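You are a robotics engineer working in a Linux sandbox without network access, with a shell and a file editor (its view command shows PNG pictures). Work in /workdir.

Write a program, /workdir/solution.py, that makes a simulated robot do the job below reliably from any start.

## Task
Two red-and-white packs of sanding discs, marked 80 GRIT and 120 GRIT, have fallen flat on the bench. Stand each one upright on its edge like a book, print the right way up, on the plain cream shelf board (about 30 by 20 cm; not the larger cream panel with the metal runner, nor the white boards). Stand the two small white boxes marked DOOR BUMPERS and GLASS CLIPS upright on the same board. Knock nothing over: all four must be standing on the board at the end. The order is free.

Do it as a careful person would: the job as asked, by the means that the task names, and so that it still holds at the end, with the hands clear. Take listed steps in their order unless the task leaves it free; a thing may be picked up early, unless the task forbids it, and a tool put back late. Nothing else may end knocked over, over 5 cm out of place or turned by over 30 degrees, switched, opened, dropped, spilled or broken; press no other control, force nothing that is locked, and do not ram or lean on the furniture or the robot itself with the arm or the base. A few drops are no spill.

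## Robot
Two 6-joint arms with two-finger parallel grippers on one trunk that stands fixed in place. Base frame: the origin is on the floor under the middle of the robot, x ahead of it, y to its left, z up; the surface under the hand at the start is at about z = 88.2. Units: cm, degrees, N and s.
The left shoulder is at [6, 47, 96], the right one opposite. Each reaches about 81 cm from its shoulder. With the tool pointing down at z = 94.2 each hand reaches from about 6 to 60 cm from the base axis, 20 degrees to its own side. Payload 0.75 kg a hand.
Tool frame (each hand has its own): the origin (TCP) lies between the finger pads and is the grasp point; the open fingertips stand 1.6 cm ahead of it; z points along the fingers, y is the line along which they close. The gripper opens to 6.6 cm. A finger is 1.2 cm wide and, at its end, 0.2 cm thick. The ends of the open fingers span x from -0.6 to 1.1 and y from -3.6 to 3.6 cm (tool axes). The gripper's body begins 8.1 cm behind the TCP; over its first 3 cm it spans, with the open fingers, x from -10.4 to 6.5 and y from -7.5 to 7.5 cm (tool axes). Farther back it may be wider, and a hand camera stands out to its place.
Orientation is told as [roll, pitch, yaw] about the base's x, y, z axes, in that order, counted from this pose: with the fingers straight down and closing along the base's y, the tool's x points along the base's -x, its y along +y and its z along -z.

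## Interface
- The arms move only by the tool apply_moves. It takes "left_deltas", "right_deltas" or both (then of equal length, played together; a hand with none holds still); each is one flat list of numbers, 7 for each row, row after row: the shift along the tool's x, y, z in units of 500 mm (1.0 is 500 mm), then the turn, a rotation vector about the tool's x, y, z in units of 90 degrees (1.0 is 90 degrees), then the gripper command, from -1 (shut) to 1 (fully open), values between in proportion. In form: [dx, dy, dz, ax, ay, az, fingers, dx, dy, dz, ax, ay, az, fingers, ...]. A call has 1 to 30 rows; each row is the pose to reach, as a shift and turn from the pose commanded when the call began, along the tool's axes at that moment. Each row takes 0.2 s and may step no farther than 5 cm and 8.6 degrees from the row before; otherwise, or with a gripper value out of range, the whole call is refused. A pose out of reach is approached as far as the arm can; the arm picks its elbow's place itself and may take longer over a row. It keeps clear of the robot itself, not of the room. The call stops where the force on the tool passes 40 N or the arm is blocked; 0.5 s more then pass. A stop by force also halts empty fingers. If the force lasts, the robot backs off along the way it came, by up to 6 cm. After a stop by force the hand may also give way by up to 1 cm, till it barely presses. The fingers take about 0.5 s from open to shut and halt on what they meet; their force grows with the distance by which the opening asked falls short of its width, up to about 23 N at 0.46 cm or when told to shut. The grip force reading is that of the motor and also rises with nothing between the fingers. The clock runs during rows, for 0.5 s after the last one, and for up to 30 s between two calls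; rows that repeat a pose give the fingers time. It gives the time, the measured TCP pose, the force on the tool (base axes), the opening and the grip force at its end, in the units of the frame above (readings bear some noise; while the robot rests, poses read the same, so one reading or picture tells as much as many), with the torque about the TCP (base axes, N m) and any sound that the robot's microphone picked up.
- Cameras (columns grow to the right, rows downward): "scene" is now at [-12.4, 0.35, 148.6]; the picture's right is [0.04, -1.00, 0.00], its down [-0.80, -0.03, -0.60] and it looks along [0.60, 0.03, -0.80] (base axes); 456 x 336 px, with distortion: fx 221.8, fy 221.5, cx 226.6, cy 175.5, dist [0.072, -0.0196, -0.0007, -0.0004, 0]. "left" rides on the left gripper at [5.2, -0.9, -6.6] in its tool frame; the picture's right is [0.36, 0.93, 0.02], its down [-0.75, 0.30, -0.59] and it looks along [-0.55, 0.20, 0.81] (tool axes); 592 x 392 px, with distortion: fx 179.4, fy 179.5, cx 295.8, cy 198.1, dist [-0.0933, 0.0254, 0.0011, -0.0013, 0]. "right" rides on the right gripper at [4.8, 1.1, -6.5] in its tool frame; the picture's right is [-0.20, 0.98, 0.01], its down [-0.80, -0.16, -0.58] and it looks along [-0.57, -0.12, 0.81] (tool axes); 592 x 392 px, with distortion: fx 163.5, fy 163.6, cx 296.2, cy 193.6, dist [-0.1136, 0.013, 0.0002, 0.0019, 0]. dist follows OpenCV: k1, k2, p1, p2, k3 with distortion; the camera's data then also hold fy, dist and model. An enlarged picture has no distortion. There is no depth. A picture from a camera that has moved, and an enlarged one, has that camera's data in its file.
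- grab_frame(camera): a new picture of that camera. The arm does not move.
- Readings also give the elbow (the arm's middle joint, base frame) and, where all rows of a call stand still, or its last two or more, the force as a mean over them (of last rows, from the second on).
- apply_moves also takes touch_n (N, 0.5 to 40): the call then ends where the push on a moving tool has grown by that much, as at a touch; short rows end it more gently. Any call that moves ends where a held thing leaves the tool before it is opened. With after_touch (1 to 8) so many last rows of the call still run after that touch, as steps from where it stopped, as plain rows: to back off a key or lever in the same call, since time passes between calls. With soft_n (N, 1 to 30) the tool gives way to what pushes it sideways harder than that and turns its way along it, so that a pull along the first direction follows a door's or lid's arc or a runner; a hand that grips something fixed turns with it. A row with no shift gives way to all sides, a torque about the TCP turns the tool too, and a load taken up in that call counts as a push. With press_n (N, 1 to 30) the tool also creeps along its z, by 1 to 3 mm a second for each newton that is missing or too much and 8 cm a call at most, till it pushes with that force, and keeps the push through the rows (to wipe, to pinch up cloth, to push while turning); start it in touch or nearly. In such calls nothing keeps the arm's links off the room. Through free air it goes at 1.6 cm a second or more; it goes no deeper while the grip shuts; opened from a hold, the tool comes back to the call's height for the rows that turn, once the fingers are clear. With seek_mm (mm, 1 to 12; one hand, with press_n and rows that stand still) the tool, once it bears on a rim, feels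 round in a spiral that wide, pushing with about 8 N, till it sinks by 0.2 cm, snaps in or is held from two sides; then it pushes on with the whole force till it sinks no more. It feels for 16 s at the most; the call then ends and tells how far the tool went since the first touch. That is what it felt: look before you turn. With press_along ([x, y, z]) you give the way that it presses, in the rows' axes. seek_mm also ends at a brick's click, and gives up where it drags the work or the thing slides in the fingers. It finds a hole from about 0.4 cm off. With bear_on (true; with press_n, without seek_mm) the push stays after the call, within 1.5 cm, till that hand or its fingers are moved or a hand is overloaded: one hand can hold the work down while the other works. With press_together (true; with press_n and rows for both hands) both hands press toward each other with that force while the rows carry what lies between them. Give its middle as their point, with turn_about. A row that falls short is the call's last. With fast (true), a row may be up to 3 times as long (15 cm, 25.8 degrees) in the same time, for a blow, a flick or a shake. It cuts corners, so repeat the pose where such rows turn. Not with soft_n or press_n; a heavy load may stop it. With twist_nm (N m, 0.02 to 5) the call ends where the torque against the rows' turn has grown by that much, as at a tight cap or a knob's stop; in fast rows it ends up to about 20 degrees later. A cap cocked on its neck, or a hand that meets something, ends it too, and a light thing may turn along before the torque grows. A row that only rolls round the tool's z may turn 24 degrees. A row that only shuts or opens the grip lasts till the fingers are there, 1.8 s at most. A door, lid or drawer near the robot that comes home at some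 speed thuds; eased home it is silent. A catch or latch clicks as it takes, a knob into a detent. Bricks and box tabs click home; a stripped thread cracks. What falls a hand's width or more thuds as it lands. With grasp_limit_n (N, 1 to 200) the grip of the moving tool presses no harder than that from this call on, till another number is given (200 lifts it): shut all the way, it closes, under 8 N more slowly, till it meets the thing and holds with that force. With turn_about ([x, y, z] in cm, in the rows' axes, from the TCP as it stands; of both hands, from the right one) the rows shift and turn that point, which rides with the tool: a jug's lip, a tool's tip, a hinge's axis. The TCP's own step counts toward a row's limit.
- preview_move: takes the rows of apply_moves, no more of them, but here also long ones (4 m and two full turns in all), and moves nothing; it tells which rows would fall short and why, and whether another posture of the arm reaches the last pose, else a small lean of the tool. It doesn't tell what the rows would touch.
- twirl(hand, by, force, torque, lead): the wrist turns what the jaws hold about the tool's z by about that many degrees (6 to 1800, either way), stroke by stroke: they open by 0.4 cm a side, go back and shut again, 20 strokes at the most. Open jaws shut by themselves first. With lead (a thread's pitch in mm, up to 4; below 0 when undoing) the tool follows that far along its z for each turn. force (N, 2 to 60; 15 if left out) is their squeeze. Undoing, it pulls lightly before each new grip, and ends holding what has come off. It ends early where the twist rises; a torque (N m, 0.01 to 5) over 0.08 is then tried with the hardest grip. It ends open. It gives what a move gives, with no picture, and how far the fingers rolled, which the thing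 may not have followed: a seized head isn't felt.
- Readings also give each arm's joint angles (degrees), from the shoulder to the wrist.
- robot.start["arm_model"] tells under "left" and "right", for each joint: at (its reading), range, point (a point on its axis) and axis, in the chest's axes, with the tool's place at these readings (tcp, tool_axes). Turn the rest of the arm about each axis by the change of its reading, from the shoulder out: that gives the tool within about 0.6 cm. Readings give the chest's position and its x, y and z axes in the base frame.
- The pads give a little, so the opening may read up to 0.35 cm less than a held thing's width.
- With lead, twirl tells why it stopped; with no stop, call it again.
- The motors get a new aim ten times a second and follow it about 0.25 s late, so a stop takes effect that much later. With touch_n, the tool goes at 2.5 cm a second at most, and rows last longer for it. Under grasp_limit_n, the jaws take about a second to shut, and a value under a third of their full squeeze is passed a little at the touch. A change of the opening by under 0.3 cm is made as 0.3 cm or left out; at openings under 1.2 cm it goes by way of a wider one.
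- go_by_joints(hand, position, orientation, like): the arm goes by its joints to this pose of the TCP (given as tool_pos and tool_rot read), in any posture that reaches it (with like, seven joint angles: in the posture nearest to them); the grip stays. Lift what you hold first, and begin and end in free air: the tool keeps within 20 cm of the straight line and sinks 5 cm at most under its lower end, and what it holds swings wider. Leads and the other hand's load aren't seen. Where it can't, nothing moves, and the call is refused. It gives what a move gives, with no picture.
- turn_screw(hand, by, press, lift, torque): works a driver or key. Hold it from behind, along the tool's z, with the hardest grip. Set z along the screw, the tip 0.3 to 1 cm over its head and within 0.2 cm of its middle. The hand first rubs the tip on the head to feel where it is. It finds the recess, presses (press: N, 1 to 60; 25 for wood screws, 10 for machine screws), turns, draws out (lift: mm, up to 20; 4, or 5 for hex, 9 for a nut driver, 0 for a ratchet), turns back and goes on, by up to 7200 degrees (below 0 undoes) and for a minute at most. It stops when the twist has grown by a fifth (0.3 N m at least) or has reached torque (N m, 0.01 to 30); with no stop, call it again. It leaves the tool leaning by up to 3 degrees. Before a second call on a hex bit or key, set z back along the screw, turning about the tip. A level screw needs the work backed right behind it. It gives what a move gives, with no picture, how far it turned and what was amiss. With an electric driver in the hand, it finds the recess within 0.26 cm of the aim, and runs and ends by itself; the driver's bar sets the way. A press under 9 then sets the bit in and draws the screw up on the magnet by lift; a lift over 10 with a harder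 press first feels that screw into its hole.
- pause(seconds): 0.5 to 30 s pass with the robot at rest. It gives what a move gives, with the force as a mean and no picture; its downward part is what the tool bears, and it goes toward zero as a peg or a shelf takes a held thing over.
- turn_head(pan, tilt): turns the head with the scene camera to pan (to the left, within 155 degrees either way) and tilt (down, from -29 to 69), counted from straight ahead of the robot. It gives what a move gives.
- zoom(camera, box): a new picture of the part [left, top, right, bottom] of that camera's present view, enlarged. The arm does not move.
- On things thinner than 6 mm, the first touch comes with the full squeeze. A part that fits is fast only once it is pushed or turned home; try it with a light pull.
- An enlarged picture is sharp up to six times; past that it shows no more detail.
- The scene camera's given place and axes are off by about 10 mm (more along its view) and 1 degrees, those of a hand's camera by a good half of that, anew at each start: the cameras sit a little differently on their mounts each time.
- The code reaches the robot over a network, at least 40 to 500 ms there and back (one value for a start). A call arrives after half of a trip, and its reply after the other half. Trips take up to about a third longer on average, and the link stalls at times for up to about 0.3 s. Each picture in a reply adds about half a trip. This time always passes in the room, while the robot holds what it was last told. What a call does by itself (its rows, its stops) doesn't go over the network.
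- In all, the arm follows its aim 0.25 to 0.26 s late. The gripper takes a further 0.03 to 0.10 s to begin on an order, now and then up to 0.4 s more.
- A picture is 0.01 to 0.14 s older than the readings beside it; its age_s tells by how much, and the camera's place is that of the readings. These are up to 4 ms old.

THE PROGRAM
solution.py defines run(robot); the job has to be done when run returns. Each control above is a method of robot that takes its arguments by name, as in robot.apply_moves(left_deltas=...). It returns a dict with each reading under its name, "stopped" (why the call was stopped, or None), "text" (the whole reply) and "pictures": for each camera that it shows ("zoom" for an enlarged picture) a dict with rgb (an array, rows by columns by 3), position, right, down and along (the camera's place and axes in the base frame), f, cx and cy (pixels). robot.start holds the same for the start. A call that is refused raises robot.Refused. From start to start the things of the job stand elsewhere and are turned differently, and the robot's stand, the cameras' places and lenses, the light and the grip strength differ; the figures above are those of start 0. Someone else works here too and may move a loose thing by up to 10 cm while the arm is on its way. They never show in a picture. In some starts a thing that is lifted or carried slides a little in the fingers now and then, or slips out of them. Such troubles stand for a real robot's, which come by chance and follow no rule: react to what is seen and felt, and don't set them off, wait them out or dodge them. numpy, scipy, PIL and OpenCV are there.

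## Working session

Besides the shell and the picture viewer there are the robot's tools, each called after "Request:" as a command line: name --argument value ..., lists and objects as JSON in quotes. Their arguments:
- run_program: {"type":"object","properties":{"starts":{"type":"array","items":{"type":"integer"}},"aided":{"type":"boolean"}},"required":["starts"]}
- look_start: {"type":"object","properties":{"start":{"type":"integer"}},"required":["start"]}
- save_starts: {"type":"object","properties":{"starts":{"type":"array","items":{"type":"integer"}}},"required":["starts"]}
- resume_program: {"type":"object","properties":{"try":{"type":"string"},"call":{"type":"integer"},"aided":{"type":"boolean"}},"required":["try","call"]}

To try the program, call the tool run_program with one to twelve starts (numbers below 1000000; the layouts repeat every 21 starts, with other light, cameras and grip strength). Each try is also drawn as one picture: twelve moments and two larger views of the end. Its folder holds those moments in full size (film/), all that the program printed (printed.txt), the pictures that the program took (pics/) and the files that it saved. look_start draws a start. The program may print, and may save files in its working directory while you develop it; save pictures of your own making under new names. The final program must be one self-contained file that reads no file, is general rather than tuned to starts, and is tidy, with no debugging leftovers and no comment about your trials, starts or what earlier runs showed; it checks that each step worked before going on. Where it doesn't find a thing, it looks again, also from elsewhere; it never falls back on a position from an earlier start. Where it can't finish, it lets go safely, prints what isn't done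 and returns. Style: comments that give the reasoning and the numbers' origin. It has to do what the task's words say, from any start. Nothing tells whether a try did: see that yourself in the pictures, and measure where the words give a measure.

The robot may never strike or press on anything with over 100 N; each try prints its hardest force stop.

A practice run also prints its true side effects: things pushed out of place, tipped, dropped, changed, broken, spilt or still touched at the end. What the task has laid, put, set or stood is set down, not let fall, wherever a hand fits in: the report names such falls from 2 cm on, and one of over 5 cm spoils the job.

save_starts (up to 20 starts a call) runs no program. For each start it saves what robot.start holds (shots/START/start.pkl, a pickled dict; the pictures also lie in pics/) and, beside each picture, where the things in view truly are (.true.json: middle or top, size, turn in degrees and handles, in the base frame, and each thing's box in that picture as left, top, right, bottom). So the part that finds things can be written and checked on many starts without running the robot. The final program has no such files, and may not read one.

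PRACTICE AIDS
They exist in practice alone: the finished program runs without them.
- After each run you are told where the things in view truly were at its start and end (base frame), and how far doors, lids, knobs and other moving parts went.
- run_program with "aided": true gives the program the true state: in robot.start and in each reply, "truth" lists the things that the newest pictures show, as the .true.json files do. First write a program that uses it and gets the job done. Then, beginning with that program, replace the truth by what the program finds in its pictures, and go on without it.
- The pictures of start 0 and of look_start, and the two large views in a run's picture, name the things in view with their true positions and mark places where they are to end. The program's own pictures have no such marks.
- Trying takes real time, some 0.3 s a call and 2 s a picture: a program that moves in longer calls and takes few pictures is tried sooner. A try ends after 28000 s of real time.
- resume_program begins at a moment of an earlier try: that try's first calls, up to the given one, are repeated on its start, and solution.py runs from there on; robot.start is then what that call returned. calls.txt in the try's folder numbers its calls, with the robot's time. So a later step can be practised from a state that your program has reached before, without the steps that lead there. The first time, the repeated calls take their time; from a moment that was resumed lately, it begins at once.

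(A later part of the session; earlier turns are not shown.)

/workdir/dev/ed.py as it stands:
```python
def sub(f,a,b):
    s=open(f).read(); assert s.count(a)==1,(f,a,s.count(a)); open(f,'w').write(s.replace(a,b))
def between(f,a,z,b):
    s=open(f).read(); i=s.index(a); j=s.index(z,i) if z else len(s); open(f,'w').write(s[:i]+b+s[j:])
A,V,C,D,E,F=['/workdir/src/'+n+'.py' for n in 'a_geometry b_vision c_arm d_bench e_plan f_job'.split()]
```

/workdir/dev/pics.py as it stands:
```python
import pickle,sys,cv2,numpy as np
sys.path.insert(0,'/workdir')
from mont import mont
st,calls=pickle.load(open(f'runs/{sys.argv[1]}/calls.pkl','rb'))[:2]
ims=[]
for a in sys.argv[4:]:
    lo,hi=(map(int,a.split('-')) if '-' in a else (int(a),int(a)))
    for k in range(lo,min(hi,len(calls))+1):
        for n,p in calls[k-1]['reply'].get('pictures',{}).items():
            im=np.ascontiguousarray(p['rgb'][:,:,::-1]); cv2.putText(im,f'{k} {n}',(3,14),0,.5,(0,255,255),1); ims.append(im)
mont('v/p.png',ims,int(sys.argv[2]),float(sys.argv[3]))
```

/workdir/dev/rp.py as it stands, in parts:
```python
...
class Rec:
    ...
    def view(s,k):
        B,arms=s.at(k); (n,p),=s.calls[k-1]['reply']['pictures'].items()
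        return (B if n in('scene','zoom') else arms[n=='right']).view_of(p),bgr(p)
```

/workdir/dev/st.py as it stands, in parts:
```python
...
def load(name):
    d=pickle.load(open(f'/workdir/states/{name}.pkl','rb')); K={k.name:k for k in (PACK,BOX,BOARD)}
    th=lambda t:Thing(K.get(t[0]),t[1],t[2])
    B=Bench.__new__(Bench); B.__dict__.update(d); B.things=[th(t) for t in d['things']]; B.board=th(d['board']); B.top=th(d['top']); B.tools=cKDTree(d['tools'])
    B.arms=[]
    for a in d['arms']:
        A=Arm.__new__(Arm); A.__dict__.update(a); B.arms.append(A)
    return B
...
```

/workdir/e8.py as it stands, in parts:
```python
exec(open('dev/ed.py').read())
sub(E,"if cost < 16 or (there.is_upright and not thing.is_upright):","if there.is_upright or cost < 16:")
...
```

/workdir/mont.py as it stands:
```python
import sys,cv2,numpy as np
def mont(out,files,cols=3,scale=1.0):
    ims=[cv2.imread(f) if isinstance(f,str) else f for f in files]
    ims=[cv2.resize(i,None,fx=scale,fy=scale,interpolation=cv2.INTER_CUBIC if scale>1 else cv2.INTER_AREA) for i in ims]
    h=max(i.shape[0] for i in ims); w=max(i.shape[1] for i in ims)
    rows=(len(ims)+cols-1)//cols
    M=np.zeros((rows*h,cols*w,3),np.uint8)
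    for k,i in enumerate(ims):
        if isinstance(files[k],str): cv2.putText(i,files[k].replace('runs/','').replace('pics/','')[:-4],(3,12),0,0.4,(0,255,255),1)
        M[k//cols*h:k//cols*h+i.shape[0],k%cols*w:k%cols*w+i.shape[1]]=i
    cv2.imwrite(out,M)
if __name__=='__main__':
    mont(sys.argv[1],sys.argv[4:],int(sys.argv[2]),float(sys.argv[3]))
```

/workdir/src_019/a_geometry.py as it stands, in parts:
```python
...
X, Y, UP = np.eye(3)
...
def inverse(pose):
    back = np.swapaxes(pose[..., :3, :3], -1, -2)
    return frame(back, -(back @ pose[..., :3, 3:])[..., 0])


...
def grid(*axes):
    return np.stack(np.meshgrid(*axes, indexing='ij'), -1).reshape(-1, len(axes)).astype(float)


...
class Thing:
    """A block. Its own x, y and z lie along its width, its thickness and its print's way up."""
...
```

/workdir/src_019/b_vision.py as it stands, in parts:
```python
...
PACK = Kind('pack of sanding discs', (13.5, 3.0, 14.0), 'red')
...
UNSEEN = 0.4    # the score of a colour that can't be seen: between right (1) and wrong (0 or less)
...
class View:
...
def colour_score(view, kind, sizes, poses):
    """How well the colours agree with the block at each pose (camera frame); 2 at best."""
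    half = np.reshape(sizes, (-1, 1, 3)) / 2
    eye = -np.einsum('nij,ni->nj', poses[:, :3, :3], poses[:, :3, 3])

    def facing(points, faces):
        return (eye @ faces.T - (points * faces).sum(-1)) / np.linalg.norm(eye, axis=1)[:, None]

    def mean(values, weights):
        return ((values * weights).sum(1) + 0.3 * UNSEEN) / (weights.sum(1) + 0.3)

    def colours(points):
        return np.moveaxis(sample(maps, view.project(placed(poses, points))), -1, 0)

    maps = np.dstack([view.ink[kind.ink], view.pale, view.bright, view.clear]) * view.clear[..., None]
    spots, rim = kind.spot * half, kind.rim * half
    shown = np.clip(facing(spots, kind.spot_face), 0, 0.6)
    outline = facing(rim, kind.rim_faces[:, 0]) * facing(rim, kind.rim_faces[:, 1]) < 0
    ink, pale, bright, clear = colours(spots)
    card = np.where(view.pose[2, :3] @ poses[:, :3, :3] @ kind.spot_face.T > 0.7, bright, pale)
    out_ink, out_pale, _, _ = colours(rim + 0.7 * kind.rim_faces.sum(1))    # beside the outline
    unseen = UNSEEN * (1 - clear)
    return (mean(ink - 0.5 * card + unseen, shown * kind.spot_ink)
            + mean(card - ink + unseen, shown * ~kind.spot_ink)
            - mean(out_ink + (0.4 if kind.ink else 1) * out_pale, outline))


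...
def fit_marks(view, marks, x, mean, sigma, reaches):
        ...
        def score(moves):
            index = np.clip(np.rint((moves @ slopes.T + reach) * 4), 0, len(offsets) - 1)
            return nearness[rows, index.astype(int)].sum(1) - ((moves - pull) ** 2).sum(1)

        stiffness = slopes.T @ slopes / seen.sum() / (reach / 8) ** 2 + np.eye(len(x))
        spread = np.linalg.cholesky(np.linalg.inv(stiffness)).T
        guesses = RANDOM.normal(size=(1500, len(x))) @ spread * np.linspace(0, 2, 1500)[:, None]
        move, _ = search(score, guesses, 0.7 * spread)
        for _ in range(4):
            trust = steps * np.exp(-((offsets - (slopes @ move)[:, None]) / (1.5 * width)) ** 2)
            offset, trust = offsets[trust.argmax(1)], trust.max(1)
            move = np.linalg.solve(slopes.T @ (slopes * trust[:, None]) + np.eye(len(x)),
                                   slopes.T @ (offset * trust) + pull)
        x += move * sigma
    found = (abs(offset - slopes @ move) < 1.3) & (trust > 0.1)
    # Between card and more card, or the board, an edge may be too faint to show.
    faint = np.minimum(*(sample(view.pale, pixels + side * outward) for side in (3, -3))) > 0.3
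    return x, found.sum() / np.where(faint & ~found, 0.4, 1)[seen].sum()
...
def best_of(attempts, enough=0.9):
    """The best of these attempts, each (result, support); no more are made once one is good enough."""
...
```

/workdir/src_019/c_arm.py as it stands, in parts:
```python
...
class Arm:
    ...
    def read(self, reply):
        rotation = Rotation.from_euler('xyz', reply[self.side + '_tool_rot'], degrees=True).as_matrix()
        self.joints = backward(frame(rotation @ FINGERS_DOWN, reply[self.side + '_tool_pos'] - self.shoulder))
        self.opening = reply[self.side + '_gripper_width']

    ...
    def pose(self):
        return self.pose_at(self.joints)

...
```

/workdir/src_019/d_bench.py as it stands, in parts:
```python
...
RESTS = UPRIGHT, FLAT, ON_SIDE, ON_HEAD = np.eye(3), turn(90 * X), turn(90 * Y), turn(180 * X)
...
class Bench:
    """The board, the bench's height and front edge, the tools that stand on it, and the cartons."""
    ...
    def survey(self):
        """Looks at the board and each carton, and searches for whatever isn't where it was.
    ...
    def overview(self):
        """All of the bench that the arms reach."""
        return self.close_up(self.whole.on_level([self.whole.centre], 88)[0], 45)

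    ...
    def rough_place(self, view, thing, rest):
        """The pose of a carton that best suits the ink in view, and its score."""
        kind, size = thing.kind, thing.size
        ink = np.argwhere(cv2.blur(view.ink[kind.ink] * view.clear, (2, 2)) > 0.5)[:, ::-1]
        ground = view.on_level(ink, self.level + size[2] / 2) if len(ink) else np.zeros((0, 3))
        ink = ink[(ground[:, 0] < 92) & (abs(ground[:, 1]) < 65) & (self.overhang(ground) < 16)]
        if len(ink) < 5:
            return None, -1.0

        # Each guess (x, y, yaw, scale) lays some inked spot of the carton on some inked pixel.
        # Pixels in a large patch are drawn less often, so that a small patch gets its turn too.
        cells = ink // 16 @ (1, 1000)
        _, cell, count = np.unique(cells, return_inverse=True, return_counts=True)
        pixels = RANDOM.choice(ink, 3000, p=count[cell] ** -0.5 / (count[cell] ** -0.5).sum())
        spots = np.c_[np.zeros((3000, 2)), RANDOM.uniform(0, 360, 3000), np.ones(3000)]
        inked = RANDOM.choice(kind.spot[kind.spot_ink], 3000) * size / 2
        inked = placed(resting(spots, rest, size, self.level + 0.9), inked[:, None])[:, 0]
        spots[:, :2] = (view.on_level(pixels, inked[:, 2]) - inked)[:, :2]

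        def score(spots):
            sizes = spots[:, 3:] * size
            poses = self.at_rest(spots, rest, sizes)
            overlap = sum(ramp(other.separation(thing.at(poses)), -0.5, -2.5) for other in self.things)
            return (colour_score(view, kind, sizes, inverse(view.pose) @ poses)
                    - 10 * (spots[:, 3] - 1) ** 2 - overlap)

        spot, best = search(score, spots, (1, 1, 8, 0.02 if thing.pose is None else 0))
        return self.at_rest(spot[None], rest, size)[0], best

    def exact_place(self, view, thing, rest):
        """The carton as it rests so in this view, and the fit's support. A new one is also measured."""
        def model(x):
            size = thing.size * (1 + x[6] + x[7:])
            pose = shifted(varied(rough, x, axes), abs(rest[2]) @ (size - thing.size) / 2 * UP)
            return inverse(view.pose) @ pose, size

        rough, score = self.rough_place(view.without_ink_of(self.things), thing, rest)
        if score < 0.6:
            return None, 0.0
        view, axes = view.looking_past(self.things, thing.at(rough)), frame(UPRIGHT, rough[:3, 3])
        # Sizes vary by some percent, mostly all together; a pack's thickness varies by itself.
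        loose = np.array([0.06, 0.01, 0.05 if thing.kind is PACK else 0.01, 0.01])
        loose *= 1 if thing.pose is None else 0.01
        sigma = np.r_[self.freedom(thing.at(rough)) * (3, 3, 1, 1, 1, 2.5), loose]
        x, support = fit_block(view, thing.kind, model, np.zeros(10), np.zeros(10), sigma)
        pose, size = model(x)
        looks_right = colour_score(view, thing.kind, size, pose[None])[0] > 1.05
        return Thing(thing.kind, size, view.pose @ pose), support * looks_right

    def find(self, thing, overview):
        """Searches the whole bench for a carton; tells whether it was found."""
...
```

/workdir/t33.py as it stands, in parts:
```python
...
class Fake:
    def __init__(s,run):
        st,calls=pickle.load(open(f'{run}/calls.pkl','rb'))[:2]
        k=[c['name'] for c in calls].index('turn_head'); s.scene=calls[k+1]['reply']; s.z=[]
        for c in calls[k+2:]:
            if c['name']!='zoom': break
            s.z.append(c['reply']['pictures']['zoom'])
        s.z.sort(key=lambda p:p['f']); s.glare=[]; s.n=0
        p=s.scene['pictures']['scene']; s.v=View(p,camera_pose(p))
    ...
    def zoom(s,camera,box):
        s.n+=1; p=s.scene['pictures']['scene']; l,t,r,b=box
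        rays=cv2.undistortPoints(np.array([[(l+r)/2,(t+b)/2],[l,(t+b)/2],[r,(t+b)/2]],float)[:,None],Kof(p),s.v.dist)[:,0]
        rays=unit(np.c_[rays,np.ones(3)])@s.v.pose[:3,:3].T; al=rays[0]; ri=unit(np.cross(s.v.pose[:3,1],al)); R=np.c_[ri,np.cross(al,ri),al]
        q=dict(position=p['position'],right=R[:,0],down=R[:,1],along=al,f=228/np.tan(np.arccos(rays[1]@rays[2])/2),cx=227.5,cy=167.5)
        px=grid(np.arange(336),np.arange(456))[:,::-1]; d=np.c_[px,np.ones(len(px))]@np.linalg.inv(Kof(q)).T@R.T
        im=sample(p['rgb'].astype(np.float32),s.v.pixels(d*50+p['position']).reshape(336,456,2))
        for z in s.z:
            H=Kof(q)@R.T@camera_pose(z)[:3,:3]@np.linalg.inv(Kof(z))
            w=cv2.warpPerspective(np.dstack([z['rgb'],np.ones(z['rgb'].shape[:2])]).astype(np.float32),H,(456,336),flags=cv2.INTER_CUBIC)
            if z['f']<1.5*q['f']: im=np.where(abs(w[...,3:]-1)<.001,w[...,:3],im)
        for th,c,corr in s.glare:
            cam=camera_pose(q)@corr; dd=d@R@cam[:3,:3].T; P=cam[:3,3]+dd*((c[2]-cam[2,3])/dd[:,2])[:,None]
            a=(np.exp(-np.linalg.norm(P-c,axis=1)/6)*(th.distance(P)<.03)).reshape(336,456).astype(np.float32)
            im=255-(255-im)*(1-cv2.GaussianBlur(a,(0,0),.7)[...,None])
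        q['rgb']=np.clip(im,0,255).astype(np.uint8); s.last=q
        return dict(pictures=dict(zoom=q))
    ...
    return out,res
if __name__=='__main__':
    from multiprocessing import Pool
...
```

```bash
cd /workdir && python3 - <<'E'
exec(open('dev/ed.py').read())
sub(V,'''    card = np.where(view.pose[2, :3] @ poses[:, :3, :3] @ kind.spot_face.T > 0.7, bright, pale)
''','''    upward = view.pose[2, :3] @ poses[:, :3, :3] @ kind.spot_face.T > 0.7
    card = np.where(upward, bright, pale)
    # The glossy front of a carton that lies flat may mirror a lamp, which makes its ink look like card.
    washed_out = np.where(upward & (kind.spot_face[:, 1] != 0), UNSEEN, -0.5)
''')
sub(V,'''mean(ink - 0.5 * card + unseen,''','''mean(ink + washed_out * card + unseen,''')
E
rm -rf /tmp/sa; mkdir -p srcA && cp src/* srcA/ 2>/dev/null; J=2 python3 t33.py src runs/019_start1{05,06,08,09,11,12,14,15,17,19,21,22}
```

```text
019_start105 True miss 0 z6 | off 0 f0.0/0.0,0,s0.0,z1 f0.0/0.0,0,s0.0,z1 | off 4 f0.0/0.0,0,s0.0,z1 f0.0/0.0,0,s0.0,z1
019_start106 True miss 0 z7 | off 0 f0.0/0.0,0,s0.1,z1 f0.0/0.0,0,s0.0,z1 | off 4 f0.0/0.0,0,s0.0,z1 f0.0/0.0,0,s0.0,z1
019_start108 True miss 0 z6 | off 0 f0.0/0.3,0,s0.3,z1 f0.0/0.2,0,s0.2,z1 | off 4 f0.0/0.2,0,s0.2,z1 f0.0/0.2,0,s0.2,z1
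019_start109 True miss 0 z7 | off 0 f0.1/0.1,0,s0.2,z1 f0.0/0.2,0,s0.2,z1 | off 4 f0.1/0.1,0,s0.2,z1 f0.0/0.2,0,s0.2,z1
019_start111 True miss 0 z7 | off 0 f0.0/0.0,0,s0.0,z1 f0.0/0.1,0,s0.1,z1 | off 4 f0.0/0.0,0,s0.0,z1 f0.0/0.1,0,s0.1,z1
019_start112 True miss 0 z8 | off 0 f0.1/0.1,0,s0.1,z1 f0.1/0.1,0,s0.0,z2 | off 4 f0.1/0.1,0,s0.1,z1 f0.1/0.1,0,s0.0,z1
019_start114 True miss 0 z6 | off 0 f0.0/0.0,0,s0.0,z1 f0.0/0.0,0,s0.0,z1 | off 4 f0.0/0.0,0,s0.0,z1 f0.0/0.0,0,s0.0,z1
019_start115 True miss 0 z7 | off 0 f0.1/0.1,0,s0.1,z1 f0.1/0.1,0,s0.1,z1 | off 4 f0.1/0.1,0,s0.1,z1 f0.1/0.0,0,s0.0,z1
019_start117 True miss 0 z8 | off 0 f0.0/MISS f0.0/MISS | off 4 f0.0/0.3,0,s0.4,z1 f0.0/0.0,0,s0.0,z1
019_start119 True miss 0 z7 | off 0 f0.1/0.1,0,s0.0,z1 f0.1/0.1,0,s0.0,z1 | off 4 f0.1/0.1,0,s0.1,z1 f0.1/0.1,0,s0.0,z1
019_start121 True miss 0 z7 | off 0 f0.1/0.1,0,s0.1,z1 f0.1/0.1,0,s0.1,z1 | off 4 f0.1/0.1,0,s0.0,z1 f0.1/0.1,0,s0.1,z1
019_start122 True miss 0 z6 | off 0 f0.0/0.0,0,s0.1,z1 f0.0/0.1,0,s0.1,z1 | off 4 f0.0/0.0,0,s0.1,z1 f0.0/0.0,0,s0.0,z1
48 [48 46 46]
```

```bash
cd /workdir && python3 - <<'E'
exec(open('dev/ed.py').read())
sub(D,'''view.clear, (2, 2)) > 0.5)[:, ::-1]''','''view.clear, (2, 2)) > 0.2)[:, ::-1]     # however faint''')
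E
J=2 timeout 570 python3 t33.py src runs/019_start117 runs/01[3468]_*
```

```text
019_start117 True miss 0 z8 | off 0 f0.0/0.1,0,s0.1,z1 f0.0/0.0,0,s0.0,z1 | off 4 f0.0/0.0,0,s0.0,z1 f0.0/0.0,0,s0.0,z1
013_start44 True miss 0 z6 | off 0 f0.1/0.2,0,s0.1,z1 f0.1/0.1,0,s0.0,z1 | off 4 f0.1/0.1,0,s0.0,z1 f0.1/0.1,0,s0.0,z1
013_start47 True miss 0 z6 | off 0 f0.0/0.0,0,s0.1,z2 f0.0/0.1,0,s0.1,z1 | off 4 f0.0/0.1,0,s0.1,z1 f0.0/0.0,0,s0.1,z1
013_start50 True miss 0 z6 | off 0 f0.0/0.1,0,s0.1,z1 f0.0/0.0,0,s0.0,z1 | off 4 f0.0/0.0,0,s0.0,z1 f0.0/0.0,0,s0.0,z1
013_start51 True miss 0 z7 | off 0 f0.1/0.1,0,s0.0,z1 f0.1/0.1,0,s0.0,z1 | off 4 f0.1/0.1,0,s0.0,z1 f0.1/0.1,0,s0.0,z1
013_start53 True miss 0 z8 | off 0 f0.1/0.1,0,s0.1,z1 f0.2/0.1,0,s0.0,z1 | off 4 f0.1/0.1,0,s0.1,z1 f0.1/0.1,0,s0.0,z1
013_start57 True miss 0 z6 | off 0 f0.0/0.0,0,s0.0,z1 f0.0/0.1,0,s0.1,z1 | off 4 f0.0/0.0,0,s0.0,z1 f0.0/0.1,0,s0.1,z1
014_start42 True miss 0 z6 | off 0 f0.1/0.1,0,s0.0,z1 f0.1/0.0,0,s0.0,z1 | off 4 f0.0/0.1,0,s0.0,z1 f0.0/0.0,0,s0.0,z1
014_start45 True miss 0 z6 | off 0 f0.0/0.1,0,s0.2,z1 f0.0/0.1,0,s0.1,z1 | off 4 f0.0/0.2,0,s0.2,z1 f0.0/0.1,0,s0.1,z1
014_start46 True miss 0 z7 | off 0 f0.0/0.1,0,s0.1,z1 f0.0/0.0,0,s0.0,z1 | off 4 f0.0/0.1,0,s0.1,z1 f0.1/0.0,0,s0.0,z1
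014_start48 True miss 0 z7 | off 0 f0.0/0.1,0,s0.0,z1 f0.0/0.1,0,s0.0,z1 | off 4 f0.0/0.1,0,s0.0,z1 f0.0/0.1,0,s0.0,z1
014_start49 True miss 0 z7 | off 0 f0.0/0.1,0,s0.1,z1 f0.0/0.0,0,s0.0,z1 | off 4 f0.0/0.0,0,s0.1,z1 f0.0/0.0,0,s0.0,z1
014_start52 True miss 0 z7 | off 0 f0.1/0.1,0,s0.0,z1 f0.1/0.2,0,s0.0,z1 | off 4 f0.1/0.1,0,s0.0,z1 f0.1/0.2,0,s0.0,z1
014_start54 True miss 0 z7 | off 0 f0.0/0.3,0,s0.4,z1 f0.0/0.0,0,s0.1,z1 | off 4 f0.0/0.0,0,s0.0,z1 f0.0/0.0,0,s0.0,z1
014_start55 True miss 0 z7 | off 0 f0.0/0.1,0,s0.1,z1 f0.0/0.0,0,s0.0,z1 | off 4 f0.0/0.1,0,s0.1,z1 f0.0/0.0,0,s0.0,z1
016_start63 True miss 0 z6 | off 0 f0.0/0.0,0,s0.0,z1 f0.0/0.0,0,s0.0,z1 | off 4 f0.0/0.0,0,s0.0,z1 f0.0/0.0,0,s0.0,z1
016_start65 True miss 0 z7 | off 0 f0.1/0.3,0,s0.2,z1 f0.1/0.1,0,s0.0,z1 | off 4 f0.1/0.4,0,s0.3,z1 f0.1/0.1,0,s0.0,z1
016_start68 True miss 0 z7 | off 0 f0.0/0.0,0,s0.1,z1 f0.0/0.0,0,s0.0,z1 | off 4 f0.0/0.0,0,s0.0,z1 f0.0/0.0,0,s0.0,z1
016_start70 True miss 0 z7 | off 0 f0.1/0.0,0,s0.1,z1 f0.1/0.1,0,s0.1,z1 | off 4 f0.1/0.0,0,s0.1,z1 f0.0/0.0,0,s0.0,z1
016_start74 True miss 0 z8 | off 0 f0.1/0.1,1,s0.1,z1 f0.2/0.1,0,s0.1,z1 | off 4 f0.1/0.1,1,s0.0,z1 f0.2/0.1,0,s0.1,z1
016_start75 True miss 0 z7 | off 0 f0.1/0.1,0,s0.0,z1 f0.1/0.1,0,s0.0,z1 | off 4 f0.1/0.1,0,s0.1,z1 f0.1/0.1,0,s0.0,z1
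016_start78 True miss 0 z6 | off 0 f0.1/0.1,0,s0.1,z1 f0.0/0.2,0,s0.3,z1 | off 4 f0.1/0.1,0,s0.1,z1 f0.0/0.2,0,s0.3,z1
016_start81 True miss 0 z7 | off 0 f0.0/0.1,0,s0.2,z1 f0.0/0.0,0,s0.0,z1 | off 4 f0.0/0.1,0,s0.2,z1 f0.0/0.0,0,s0.0,z1
016_start83 True miss 0 z7 | off 0 f0.0/0.0,0,s0.0,z1 f0.0/0.2,0,s0.2,z1 | off 4 f0.0/0.1,0,s0.1,z1 f0.0/0.1,0,s0.2,z1
018_start103 True miss 0 z6 | off 0 f0.0/0.1,0,s0.1,z1 f0.0/MISS | off 4 f0.0/0.1,0,s0.1,z1 f0.0/0.1,0,s0.1,z1
018_start86 True miss 0 z6 | off 0 f0.1/0.1,0,s0.1,z1 f0.1/0.1,0,s0.0,z1 | off 4 f0.1/0.1,0,s0.0,z1 f0.1/0.1,0,s0.0,z1
018_start89 True miss 0 z7 | off 0 f0.0/0.1,0,s0.1,z1 f0.0/0.0,0,s0.0,z1 | off 4 f0.0/0.0,0,s0.0,z1 f0.0/0.0,0,s0.0,z1
018_start92 True miss 1 z29 | off 0 f0.0/0.1,0,s0.1,z1 f0.0/0.0,0,s0.0,z1 | off 4 f0.0/0.1,0,s0.1,z1 f0.0/0.0,0,s0.0,z1
018_start95 True miss 0 z8 | off 0 f0.1/0.1,0,s0.2,z1 f0.1/0.1,0,s0.1,z1 | off 4 f0.1/0.1,0,s0.2,z1 f0.1/0.1,0,s0.1,z1
018_start97 True miss 0 z7 | off 0 f0.0/MISS f0.0/0.0,0,s0.1,z1 | off 4 f0.0/0.1,0,s0.1,z1 f0.0/0.0,0,s0.1,z1
018_start99 True miss 0 z6 | off 0 f0.1/0.1,0,s0.1,z2 f0.0/0.1,0,s0.2,z1 | off 4 f0.1/0.1,0,s0.1,z1 f0.1/0.1,0,s0.2,z1
124 [124 122 122]
```

```bash
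cd /workdir && diff -r src src_019; cat > t34.py <<'E'
import sys
src=open('t33.py').read().split("if __name__")[0]; exec(src)
sys.path.insert(0,'/workdir')
from mont import mont
ims=[]
rp,ep=Bench.rough_place,Bench.exact_place
def rough(s,view,thing,rest):
    r=rp(s,view,thing,rest)
    if VERB and sys._getframe(1).f_code.co_name!='exact_place': print('  rough',thing.kind.ink,[i for i in range(4) if RESTS[i] is rest],None if r[0] is None else r[0][:3,3],round(r[1],2))
    return r
def exact(s,view,thing,rest):
    r=ep(s,view,thing,rest)
    if VERB:
        print('    exact',thing.kind.ink,[i for i in range(4) if RESTS[i] is rest],None if r[0] is None else (r[0].middle,r[0].size,colour_score(view,thing.kind,r[0].size,(inverse(view.pose)@r[0].pose)[None])),round(r[1],2))
        if rest is UPRIGHT: ims.extend([R.last['rgb'][:,:,::-1].copy(),(np.dstack([view.pale,view.bright,view.ink[thing.kind.ink]])*255).astype(np.uint8)])
    return r
Bench.rough_place,Bench.exact_place=rough,exact
run,which=sys.argv[2],sys.argv[3]
VERB=which=='s'
R=Fake(run); B=Bench(R,[]); print(B.survey(),len(B.missing))
if which!='s':
    VERB=True
    packs=[t for t in B.things if t.kind is PACK]; t=packs[int(which)]
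    R.glare=[(t,t.middle+t.size[1]/2*UP+t.pose[:3,2]*5.3,B.correction) for t in packs]
    B.things.remove(t); print(t.middle); o=B.overview(); ims.extend([R.last['rgb'][:,:,::-1].copy(),(np.dstack([o.pale,o.bright,o.ink['red']])*255).astype(np.uint8)])
    print(B.find(Thing(PACK,PACK.size,None),o))
mont(sys.argv[4],ims[:12],4,0.8)
E
python3 t34.py src runs/018_start92 s v/p1.png | head -40 | cut -c1-170; python3 t34.py src runs/018_start103 1 v/p2.png | head -24| cut -c1-170;  python3 t34.py src runs/018_start97 0 v/p3.png | head -24| cut -c1-170
```

```text
diff -r src/b_vision.py src_019/b_vision.py
166,169c166
<     upward = view.pose[2, :3] @ poses[:, :3, :3] @ kind.spot_face.T > 0.7
<     card = np.where(upward, bright, pale)
<     # The glossy front of a carton that lies flat may mirror a lamp, which makes its ink look like card.
<     washed_out = np.where(upward & (kind.spot_face[:, 1] != 0), UNSEEN, -0.5)
---
>     card = np.where(view.pose[2, :3] @ poses[:, :3, :3] @ kind.spot_face.T > 0.7, bright, pale)
172c169
<     return (mean(ink + washed_out * card + unseen, shown * kind.spot_ink)
---
>     return (mean(ink - 0.5 * card + unseen, shown * kind.spot_ink)
diff -r src/d_bench.py src_019/d_bench.py
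161c161
<         ink = np.argwhere(cv2.blur(view.ink[kind.ink] * view.clear, (2, 2)) > 0.2)[:, ::-1]     # however faint
---
>         ink = np.argwhere(cv2.blur(view.ink[kind.ink] * view.clear, (2, 2)) > 0.5)[:, ::-1]
  rough red [0] [ 58.1  -47.57  96.29] 0.88
  rough red [1] [35.49 18.77 90.79] 1.67
  rough red [2] [ 22.37 -21.41  96.04] 1.11
  rough red [3] [ 26.94 -34.24  96.29] 1.49
    exact red [0] (array([23.47, 22.44, 95.71]), array([12.53,  2.81, 12.84]), array([0.97])) 0.0
    exact red [1] (array([35.2 , 27.17, 90.79]), array([13.76,  3.01, 14.33]), array([1.77])) 0.99
    exact red [2] (array([30.1 , 24.38, 96.21]), array([13.85,  3.18, 14.41]), array([0.72])) 0.0
    exact red [3] (array([32.02, 26.1 , 95.9 ]), array([12.88,  2.92, 13.23]), array([1.31])) 0.38
  rough red [0] [ 18.44 -28.84  96.29] 0.89
  rough red [1] [ 29.77 -35.67  90.79] 1.53
  rough red [2] [ 23.71 -21.15  97.  ] 1.15
  rough red [3] [ 26.97 -34.22  96.29] 1.49
    exact red [0] (array([  7.45, -19.19,  96.29]), array([13.5,  3. , 14. ]), array([0.79])) 0.0
    exact red [1] (array([ 30.97, -27.12,  90.79]), array([13.99,  3.  , 14.56]), array([1.85])) 0.97
    exact red [2] (array([ 23.65, -15.83,  97.83]), array([14.28,  3.18, 14.82]), array([1.01])) 0.0
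    exact red [3] (array([ 28.46, -25.86,  95.57]), array([12.21,  2.33, 12.56]), array([1.5])) 0.48
  rough green [0] [ 45.61 -38.46  94.79] 1.42
  rough green [1] [ 48.28 -43.12  91.79] 1.32
  rough green [2] [29.46 -7.15 95.59] 1.09
  rough green [3] [36.9  -7.54 96.59] 1.05
    exact green [0] (array([ 45.38, -28.68,  94.78]), array([ 9.02,  5.04, 10.97]), array([1.71])) 0.98
    exact green [1] (array([ 49.23, -32.63,  91.49]), array([7.93, 4.39, 9.67]), array([1.12])) 0.43
    exact green [2] (array([ 65.18, -26.25,  93.73]), array([ 8.89,  4.95, 10.89]), array([0.68])) 0.0
    exact green [3] (array([ 58.69, -32.65,  94.79]), array([ 8.96,  4.98, 11.  ]), array([1.])) 0.0
  rough green [0] [ 45.63 -38.53  94.79] 1.37
  rough green [1] [ 48.62 -44.13  91.79] 1.29
  rough green [2] [29.51 -7.26 95.59] 1.09
  rough green [3] [ 61.7  -33.84  94.79] 1.14
    exact green [0] (array([ 65.23, -19.78,  94.79]), array([ 9.01,  5.  , 11.01]), array([1.])) 0.0
    exact green [1] (array([ 66.5 , -25.  ,  91.72]), array([ 8.74,  4.85, 10.68]), array([1.14])) 0.51
    exact green [2] (array([ 39.52, -11.94,  95.75]), array([ 9.32,  5.18, 11.4 ]), array([1.11])) 0.68
    exact green [3] (array([ 51.79, -15.09,  96.38]), array([ 8.66,  4.81, 10.59]), array([1.08])) 0.27
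  rough green [0] [58.64 14.94 94.79] 0.91
  rough green [1] [ 28.69 -10.25  93.59] 1.22
  rough green [2] [29.73 -8.8  95.59] 1.0
  rough green [3] [38.27 -7.93 96.59] 1.05
    exact green [0] (array([44.08,  0.12, 96.59]), array([ 9.,  5., 11.]), array([0.94])) 0.0
    exact green [1] (array([30.14, -2.38, 93.67]), array([ 9.3 ,  5.16, 11.35]), array([1.25])) 0.6
    exact green [2] (array([29.6 , -0.19, 95.31]), array([ 8.43,  4.69, 10.33]), array([1.14])) 0.59
    exact green [3] (array([28.56, -0.2 , 96.12]), array([ 8.25,  4.58, 10.06]), array([1.12])) 0.56
True 0
[ 25.7 -31.8  89.3]
  rough red [0] [ 53.33 -38.13  94.88] 0.71
  rough red [1] [ 25.47 -31.74  89.38] 1.4
  rough red [2] [ 84.47 -49.02  94.63] 1.03
  rough red [3] [103.6  -60.69  94.88] 0.97
    exact red [0] (array([  8.58, -26.04,  94.88]), array([13.5,  3. , 14. ]), array([0.91])) 0.0
    exact red [1] (array([ 25.6 , -31.72,  89.39]), array([13.79,  3.03, 14.29]), array([1.16])) 0.88
    exact red [2] (array([ 18.79, -28.06,  94.41]), array([13.06,  2.78, 13.62]), array([1.01])) 0.0
    exact red [3] (array([ 17.99, -27.2 ,  94.7 ]), array([13.16,  2.95, 13.65]), array([1.03])) 0.0
True
True 0
[28.69 22.11 90.51]
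  rough red [0] [ 15.37 -50.78  96.  ] 0.83
  rough red [1] [30.47 22.22 90.5 ] 1.18
  rough red [2] [ 93.34 -45.12  95.75] 1.05
  rough red [3] [26.7  17.92 96.  ] 0.92
    exact red [0] (array([14.2 , 17.91, 95.65]), array([12.82,  2.84, 13.3 ]), array([0.9])) 0.0
    exact red [1] (array([28.49, 21.96, 90.69]), array([14.46,  3.39, 15.02]), array([1.35])) 0.96
    exact red [2] (array([21.33, 17.31, 95.6 ]), array([13.21,  2.96, 13.68]), array([1.16])) 0.35
    exact red [3] (array([21.9 , 20.79, 95.88]), array([13.18,  2.85, 13.76]), array([1.31])) 0.46
True
```

View /workdir/v/p1.png

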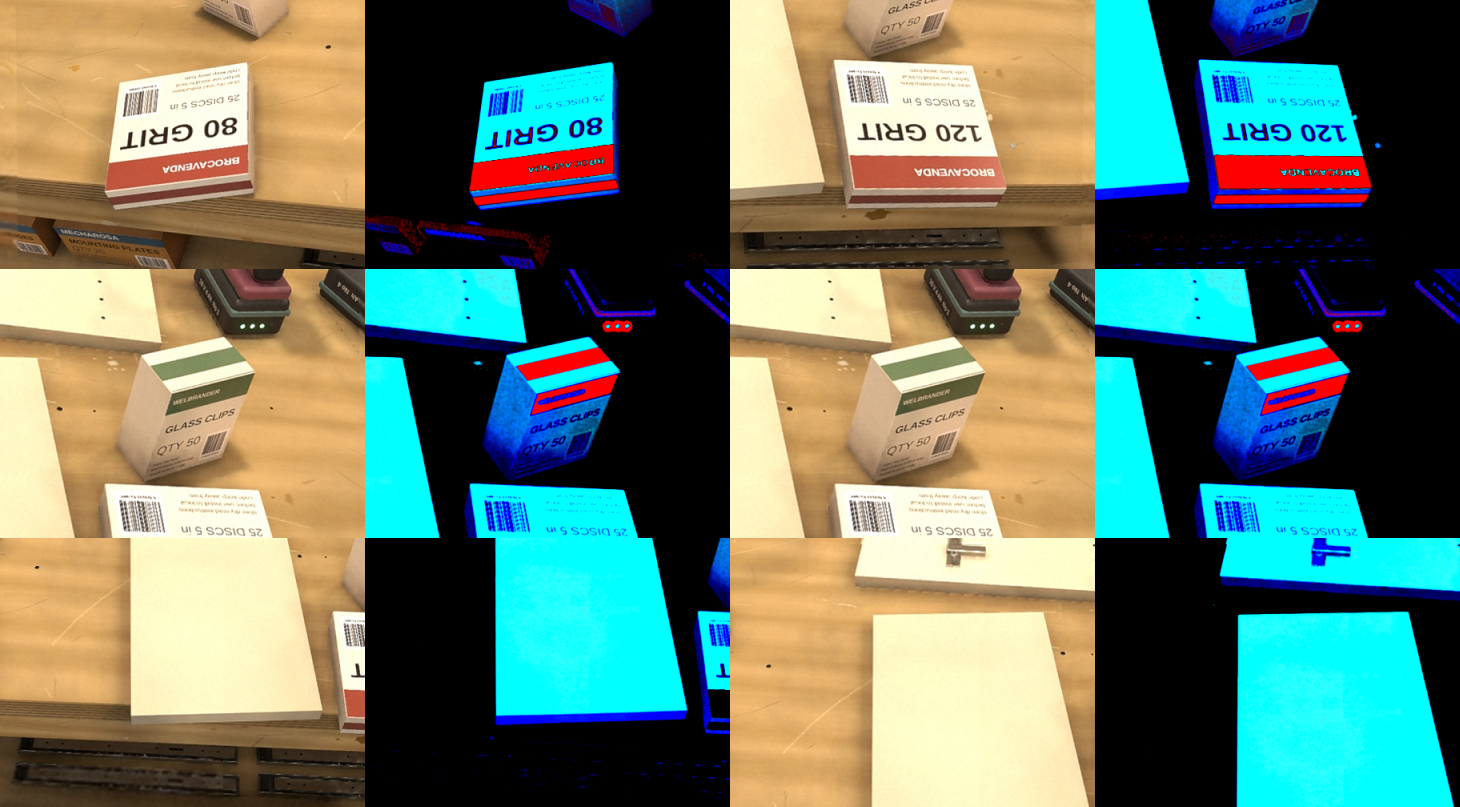

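```bash
cd /workdir && python3 t34.py src_019 runs/018_start92 s v/p4.png | grep -E "green|True" | head -40 | cut -c1-170; python3 dev/pics.py 018_start92 3 1.0 5-12
```

```text
  rough green [0] [ 45.55 -38.5   94.79] 1.41
  rough green [1] [ 48.21 -43.13  91.79] 1.31
  rough green [2] [ 48.88 -37.94  93.79] 0.78
  rough green [3] [ 58.84 -43.96  94.79] 1.05
    exact green [0] (array([ 45.37, -28.68,  94.78]), array([ 9.02,  5.03, 10.98]), array([1.7])) 0.97
    exact green [1] (array([ 49.28, -32.74,  91.47]), array([7.89, 4.35, 9.71]), array([1.13])) 0.47
    exact green [2] (array([ 49.19, -29.  ,  93.87]), array([ 9.17,  5.1 , 11.12]), array([0.44])) 0.0
    exact green [3] (array([ 54.39, -33.01,  95.42]), array([10.  ,  5.61, 12.26]), array([1.16])) 0.44
  rough green [0] [ 45.65 -38.53  94.79] 1.37
  rough green [1] [ 48.76 -44.39  91.79] 1.27
  rough green [2] [ 57.73 -35.07  93.79] 0.96
  rough green [3] [ 59.32 -33.26  94.79] 1.12
    exact green [0] (array([ 66.39, -27.11,  94.8 ]), array([ 9.02,  5.01, 11.03]), array([0.84])) 0.0
    exact green [1] (array([ 66.18, -27.06,  91.81]), array([ 9.07,  5.04, 11.09]), array([0.95])) 0.0
    exact green [2] (array([ 79.57, -42.18,  93.79]), array([ 9.,  5., 11.]), array([0.8])) 0.0
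    exact green [3] (array([ 79.22, -38.73,  94.79]), array([ 9.,  5., 11.]), array([0.81])) 0.0
  rough green [0] [58.58 14.89 94.79] 0.9
  rough green [1] [59.34 19.58 91.79] 1.14
  rough green [2] [ 51.77 -38.05  93.79] 0.8
  rough green [3] [69.28 17.16 94.79] 0.96
    exact green [0] (array([54.71, 24.72, 94.74]), array([ 8.89,  4.93, 10.89]), array([1.37])) 0.98
    exact green [1] (array([60.06, 28.87, 91.41]), array([7.69, 4.25, 9.33]), array([1.06])) 0.45
    exact green [2] (array([76.14, 62.95, 93.79]), array([ 9.,  5., 11.]), array([0.83])) 0.0
    exact green [3] (array([70.1 , 28.58, 94.9 ]), array([ 9.21,  5.11, 11.22]), array([0.99])) 0.0
True 0
```

View /workdir/v/p.png

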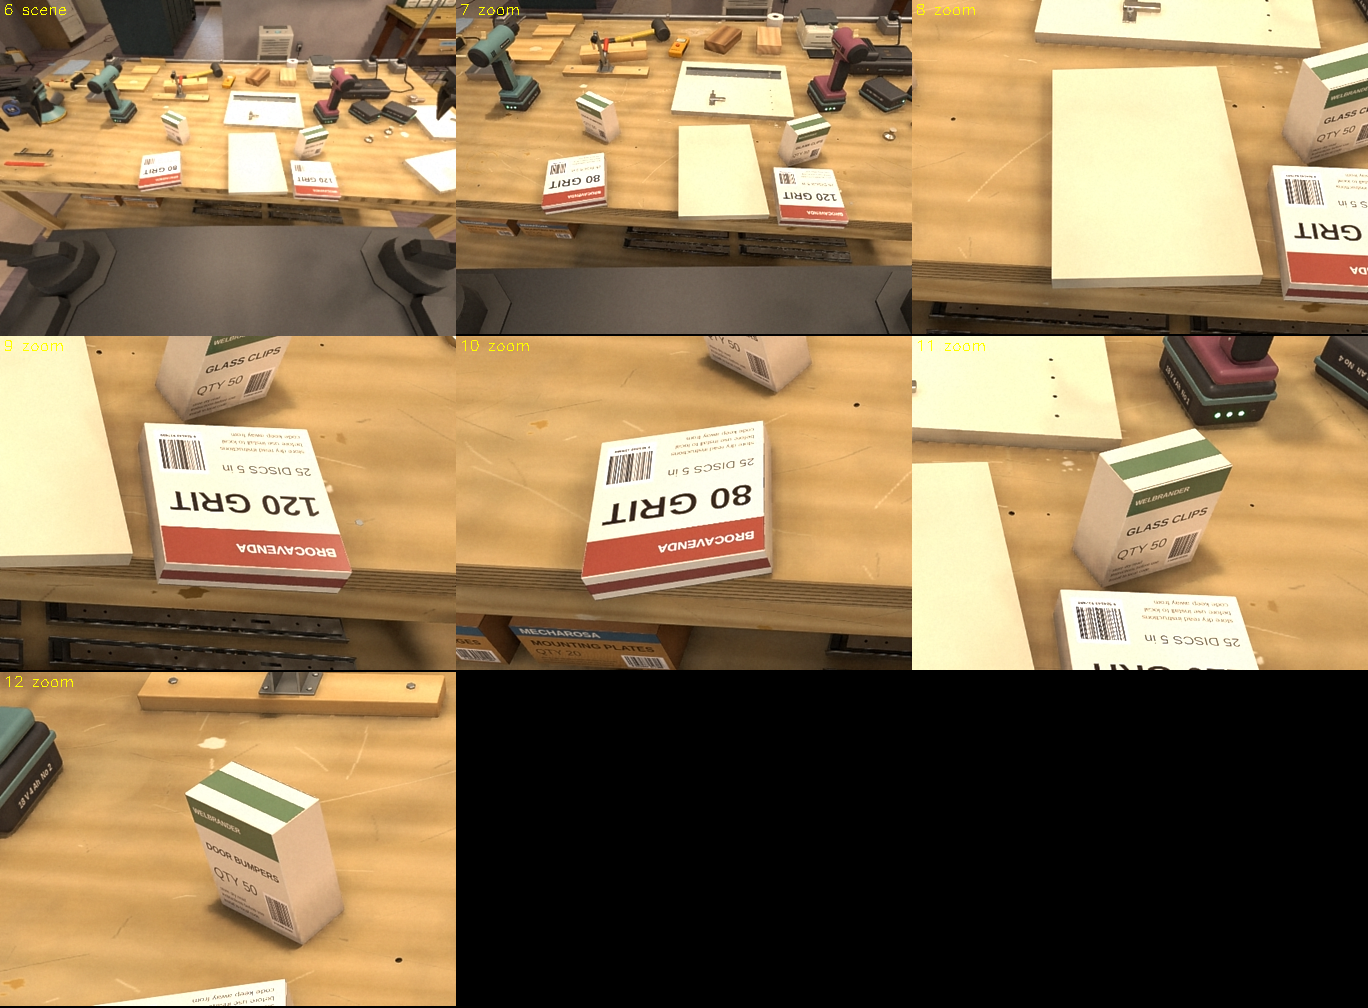

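```bash
cd /workdir && python3 - <<'E'
import pickle,numpy as np
st,calls=pickle.load(open('runs/018_start92/calls.pkl','rb'))[:2]
for c in calls[5:10]:
    for n,p in c['reply']['pictures'].items(): print(n,c.get('args'),{k:np.round(v,3).tolist() for k,v in p.items() if k in('along','f','fy','cx','cy')})
s=open('t33.py').read()
a=s.index("        rays=cv2.undistortPoints"); b=s.index("        px=grid(")
s=s[:a]+'''        g=456/(r-l); R=s.v.pose[:3,:3]
        q=dict(position=p['position'],right=R[:,0],down=R[:,1],along=R[:,2],f=p['f']*g,cx=(p['cx']-l)*g,cy=(p['cy']-t)*g)
'''+s[b:]
open('t33.py','w').write(s)
E
python3 t34.py src runs/018_start92 s v/p1.png | grep -E "green|True" | head -30 | cut -c1-170
```

```text
scene {'camera': 'scene'} {'along': [0.669, -0.0, -0.743], 'f': 202.4, 'cx': 232.5, 'cy': 161.0, 'fy': 202.6}
zoom {'camera': 'scene', 'box': [82, 50, 382, 271]} {'along': [0.669, -0.0, -0.743], 'f': 311.1, 'cx': 228.7, 'cy': 168.1}
zoom {'camera': 'scene', 'box': [190, 114, 317, 208]} {'along': [0.669, -0.0, -0.743], 'f': 722.4, 'cx': 154.3, 'cy': 167.2}
zoom {'camera': 'scene', 'box': [258, 140, 365, 219]} {'along': [0.669, -0.0, -0.743], 'f': 861.5, 'cx': -101.7, 'cy': 89.1}
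zoom {'camera': 'scene', 'box': [110, 132, 212, 207]} {'along': [0.669, -0.0, -0.743], 'f': 905.6, 'cx': 542.3, 'cy': 129.2}
  rough green [0] [ 45.66 -28.88  94.8 ] 1.35
  rough green [1] [ 48.23 -33.06  91.8 ] 1.27
  rough green [2] [29.78  0.31 95.6 ] 1.12
  rough green [3] [29.02  0.19 96.6 ] 1.1
    exact green [0] (array([ 45.1 , -28.63,  94.78]), array([ 9.  ,  5.02, 10.97]), array([1.71])) 0.97
    exact green [1] (array([ 65.85, -25.27,  91.59]), array([ 8.29,  4.59, 10.13]), array([1.18])) 0.44
    exact green [2] (array([ 66.88, -26.51,  93.64]), array([ 8.69,  4.84, 10.64]), array([0.59])) 0.0
    exact green [3] (array([ 54.86, -14.03,  96.61]), array([ 9.02,  5.01, 11.03]), array([0.79])) 0.0
  rough green [0] [55.77 25.09 94.8 ] 1.0
  rough green [1] [ 65.42 -24.46  91.8 ] 1.25
  rough green [2] [34.58  0.29 95.6 ] 1.01
  rough green [3] [28.75  0.17 96.6 ] 1.11
    exact green [0] (array([43.6 , -1.73, 96.6 ]), array([ 9.,  5., 11.]), array([0.9])) 0.0
    exact green [1] (array([ 66.11, -24.93,  91.72]), array([ 8.73,  4.85, 10.67]), array([1.21])) 0.44
    exact green [2] (array([48.53, -6.89, 95.39]), array([ 8.59,  4.77, 10.49]), array([0.88])) 0.0
    exact green [3] (array([ 51.43, -11.68,  96.63]), array([ 9.06,  5.03, 11.07]), array([0.68])) 0.0
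  rough green [0] [55.73 25.06 94.8 ] 1.0
  rough green [1] [29.12 -3.28 93.6 ] 1.22
  rough green [2] [29.83  0.27 95.6 ] 1.12
  rough green [3] [38.58  0.28 96.6 ] 1.06
    exact green [0] (array([46.4 , -1.93, 96.6 ]), array([ 9.,  5., 11.]), array([0.98])) 0.0
    exact green [1] (array([29.78, -1.93, 93.49]), array([ 8.61,  4.78, 10.53]), array([1.24])) 0.6
    exact green [2] (array([29.68, -0.12, 95.33]), array([ 8.47,  4.71, 10.37]), array([1.13])) 0.56
    exact green [3] (array([30.11, -0.31, 96.53]), array([ 8.89,  4.94, 10.86]), array([1.02])) 0.0
  rough green [0] [55.8  25.13 94.8 ] 1.0
  rough green [1] [43.45 -1.62 93.6 ] 1.28
  rough green [2] [40.16 -0.39 95.6 ] 1.08
  rough green [3] [38.94 -1.86 96.6 ] 1.15
    exact green [0] (array([ 64.79, -20.17,  94.79]), array([ 8.99,  5.  , 10.99]), array([0.99])) 0.0
    exact green [1] (array([30.9 , -3.14, 93.6 ]), array([ 9.02,  5.01, 11.02]), array([1.08])) 0.4
```

```bash
cd /workdir && rm -rf srcA && python3 - <<'E'
exec(open('dev/ed.py').read())
sub(V,'''    # The glossy front of a carton that lies flat may mirror a lamp, which makes its ink look like card.
    washed_out = np.where(upward & (kind.spot_face[:, 1] != 0), UNSEEN, -0.5)
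''','''    # The glossy front of a pack that lies flat may mirror a lamp, which makes its ink look like card.
    washed_out = np.where(upward & (kind.spot_face[:, 1] != 0) & (kind is PACK), UNSEEN, -0.5)
''')
sub(D,'''        ink = np.argwhere(cv2.blur(view.ink[kind.ink] * view.clear, (2, 2)) > 0.2)[:, ::-1]     # however faint
''','''        faintest = 0.2 if kind is PACK and rest is FLAT else 0.5        # glare leaves little of the ink
        ink = np.argwhere(cv2.blur(view.ink[kind.ink] * view.clear, (2, 2)) > faintest)[:, ::-1]
''')
sub(D,'''        for _ in range(4):
            rough, score = best_of(''','''        for _ in range(6):      # tools of the same colour may look likelier from afar
            rough, score = best_of(''')
E
diff -r src src_019; (J=2 python3 t33.py src runs/01[345689]_* > /tmp/t33_new.txt 2>&1 &) ; sleep 560; cat /tmp/t33_new.txt | awk '{print $1,$2,$4,$5}' | tr '\n' ';'; echo; grep -E "MISS| F" /tmp/t33_new.txt
```

```text
diff -r src/b_vision.py src_019/b_vision.py
166,169c166
<     upward = view.pose[2, :3] @ poses[:, :3, :3] @ kind.spot_face.T > 0.7
<     card = np.where(upward, bright, pale)
<     # The glossy front of a pack that lies flat may mirror a lamp, which makes its ink look like card.
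<     washed_out = np.where(upward & (kind.spot_face[:, 1] != 0) & (kind is PACK), UNSEEN, -0.5)
---
>     card = np.where(view.pose[2, :3] @ poses[:, :3, :3] @ kind.spot_face.T > 0.7, bright, pale)
172c169
<     return (mean(ink + washed_out * card + unseen, shown * kind.spot_ink)
---
>     return (mean(ink - 0.5 * card + unseen, shown * kind.spot_ink)
diff -r src/d_bench.py src_019/d_bench.py
161,162c161
<         faintest = 0.2 if kind is PACK and rest is FLAT else 0.5        # glare leaves little of the ink
<         ink = np.argwhere(cv2.blur(view.ink[kind.ink] * view.clear, (2, 2)) > faintest)[:, ::-1]
---
>         ink = np.argwhere(cv2.blur(view.ink[kind.ink] * view.clear, (2, 2)) > 0.5)[:, ::-1]
211c210
<         for _ in range(6):      # tools of the same colour may look likelier from afar
---
>         for _ in range(4):
013_start44 True 0 z6;013_start47 True 0 z6;013_start50 True 0 z6;013_start51 True 0 z6;013_start53 True 0 z6;013_start57 True 0 z6;014_start42 True 0 z6;014_start45 True 0 z6;014_start46 True 0 z6;014_start48 True 0 z6;014_start49 True 0 z6;014_start52 True 0 z6;014_start54 True 0 z6;014_start55 True 0 z6;015_start43 True 0 z6;015_start49 True 0 z6;015_start56 True 0 z6;015_start58 True 0 z6;015_start59 True 0 z6;015_start60 True 0 z6;015_start61 True 0 z6;015_start62 True 0 z6;016_start63 True 0 z6;016_start65 True 0 z6;016_start68 True 0 z6;016_start70 True 0 z6;016_start74 True 0 z6;016_start75 True 0 z6;016_start78 True 0 z6;016_start81 True 0 z6;016_start83 True 0 z6;018_start103 True 0 z6;018_start86 True 0 z6;018_start89 True 0 z6;018_start92 True 0 z6;018_start95 True 0 z6;018_start97 True 0 z6;018_start99 True 0 z6;019_start105 True 0 z6;019_start106 True 0 z6;019_start108 True 0 z6;019_start109 True 0 z6;019_start111 True 0 z6;019_start112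 True 0 z6;019_start114 True 0 z6;019_start115 True 0 z6;019_start117 True 0 z6;019_start119 True 0 z6;019_start121 True 0 z6;019_start122 True 0 z6;200 [200 200] ;
```

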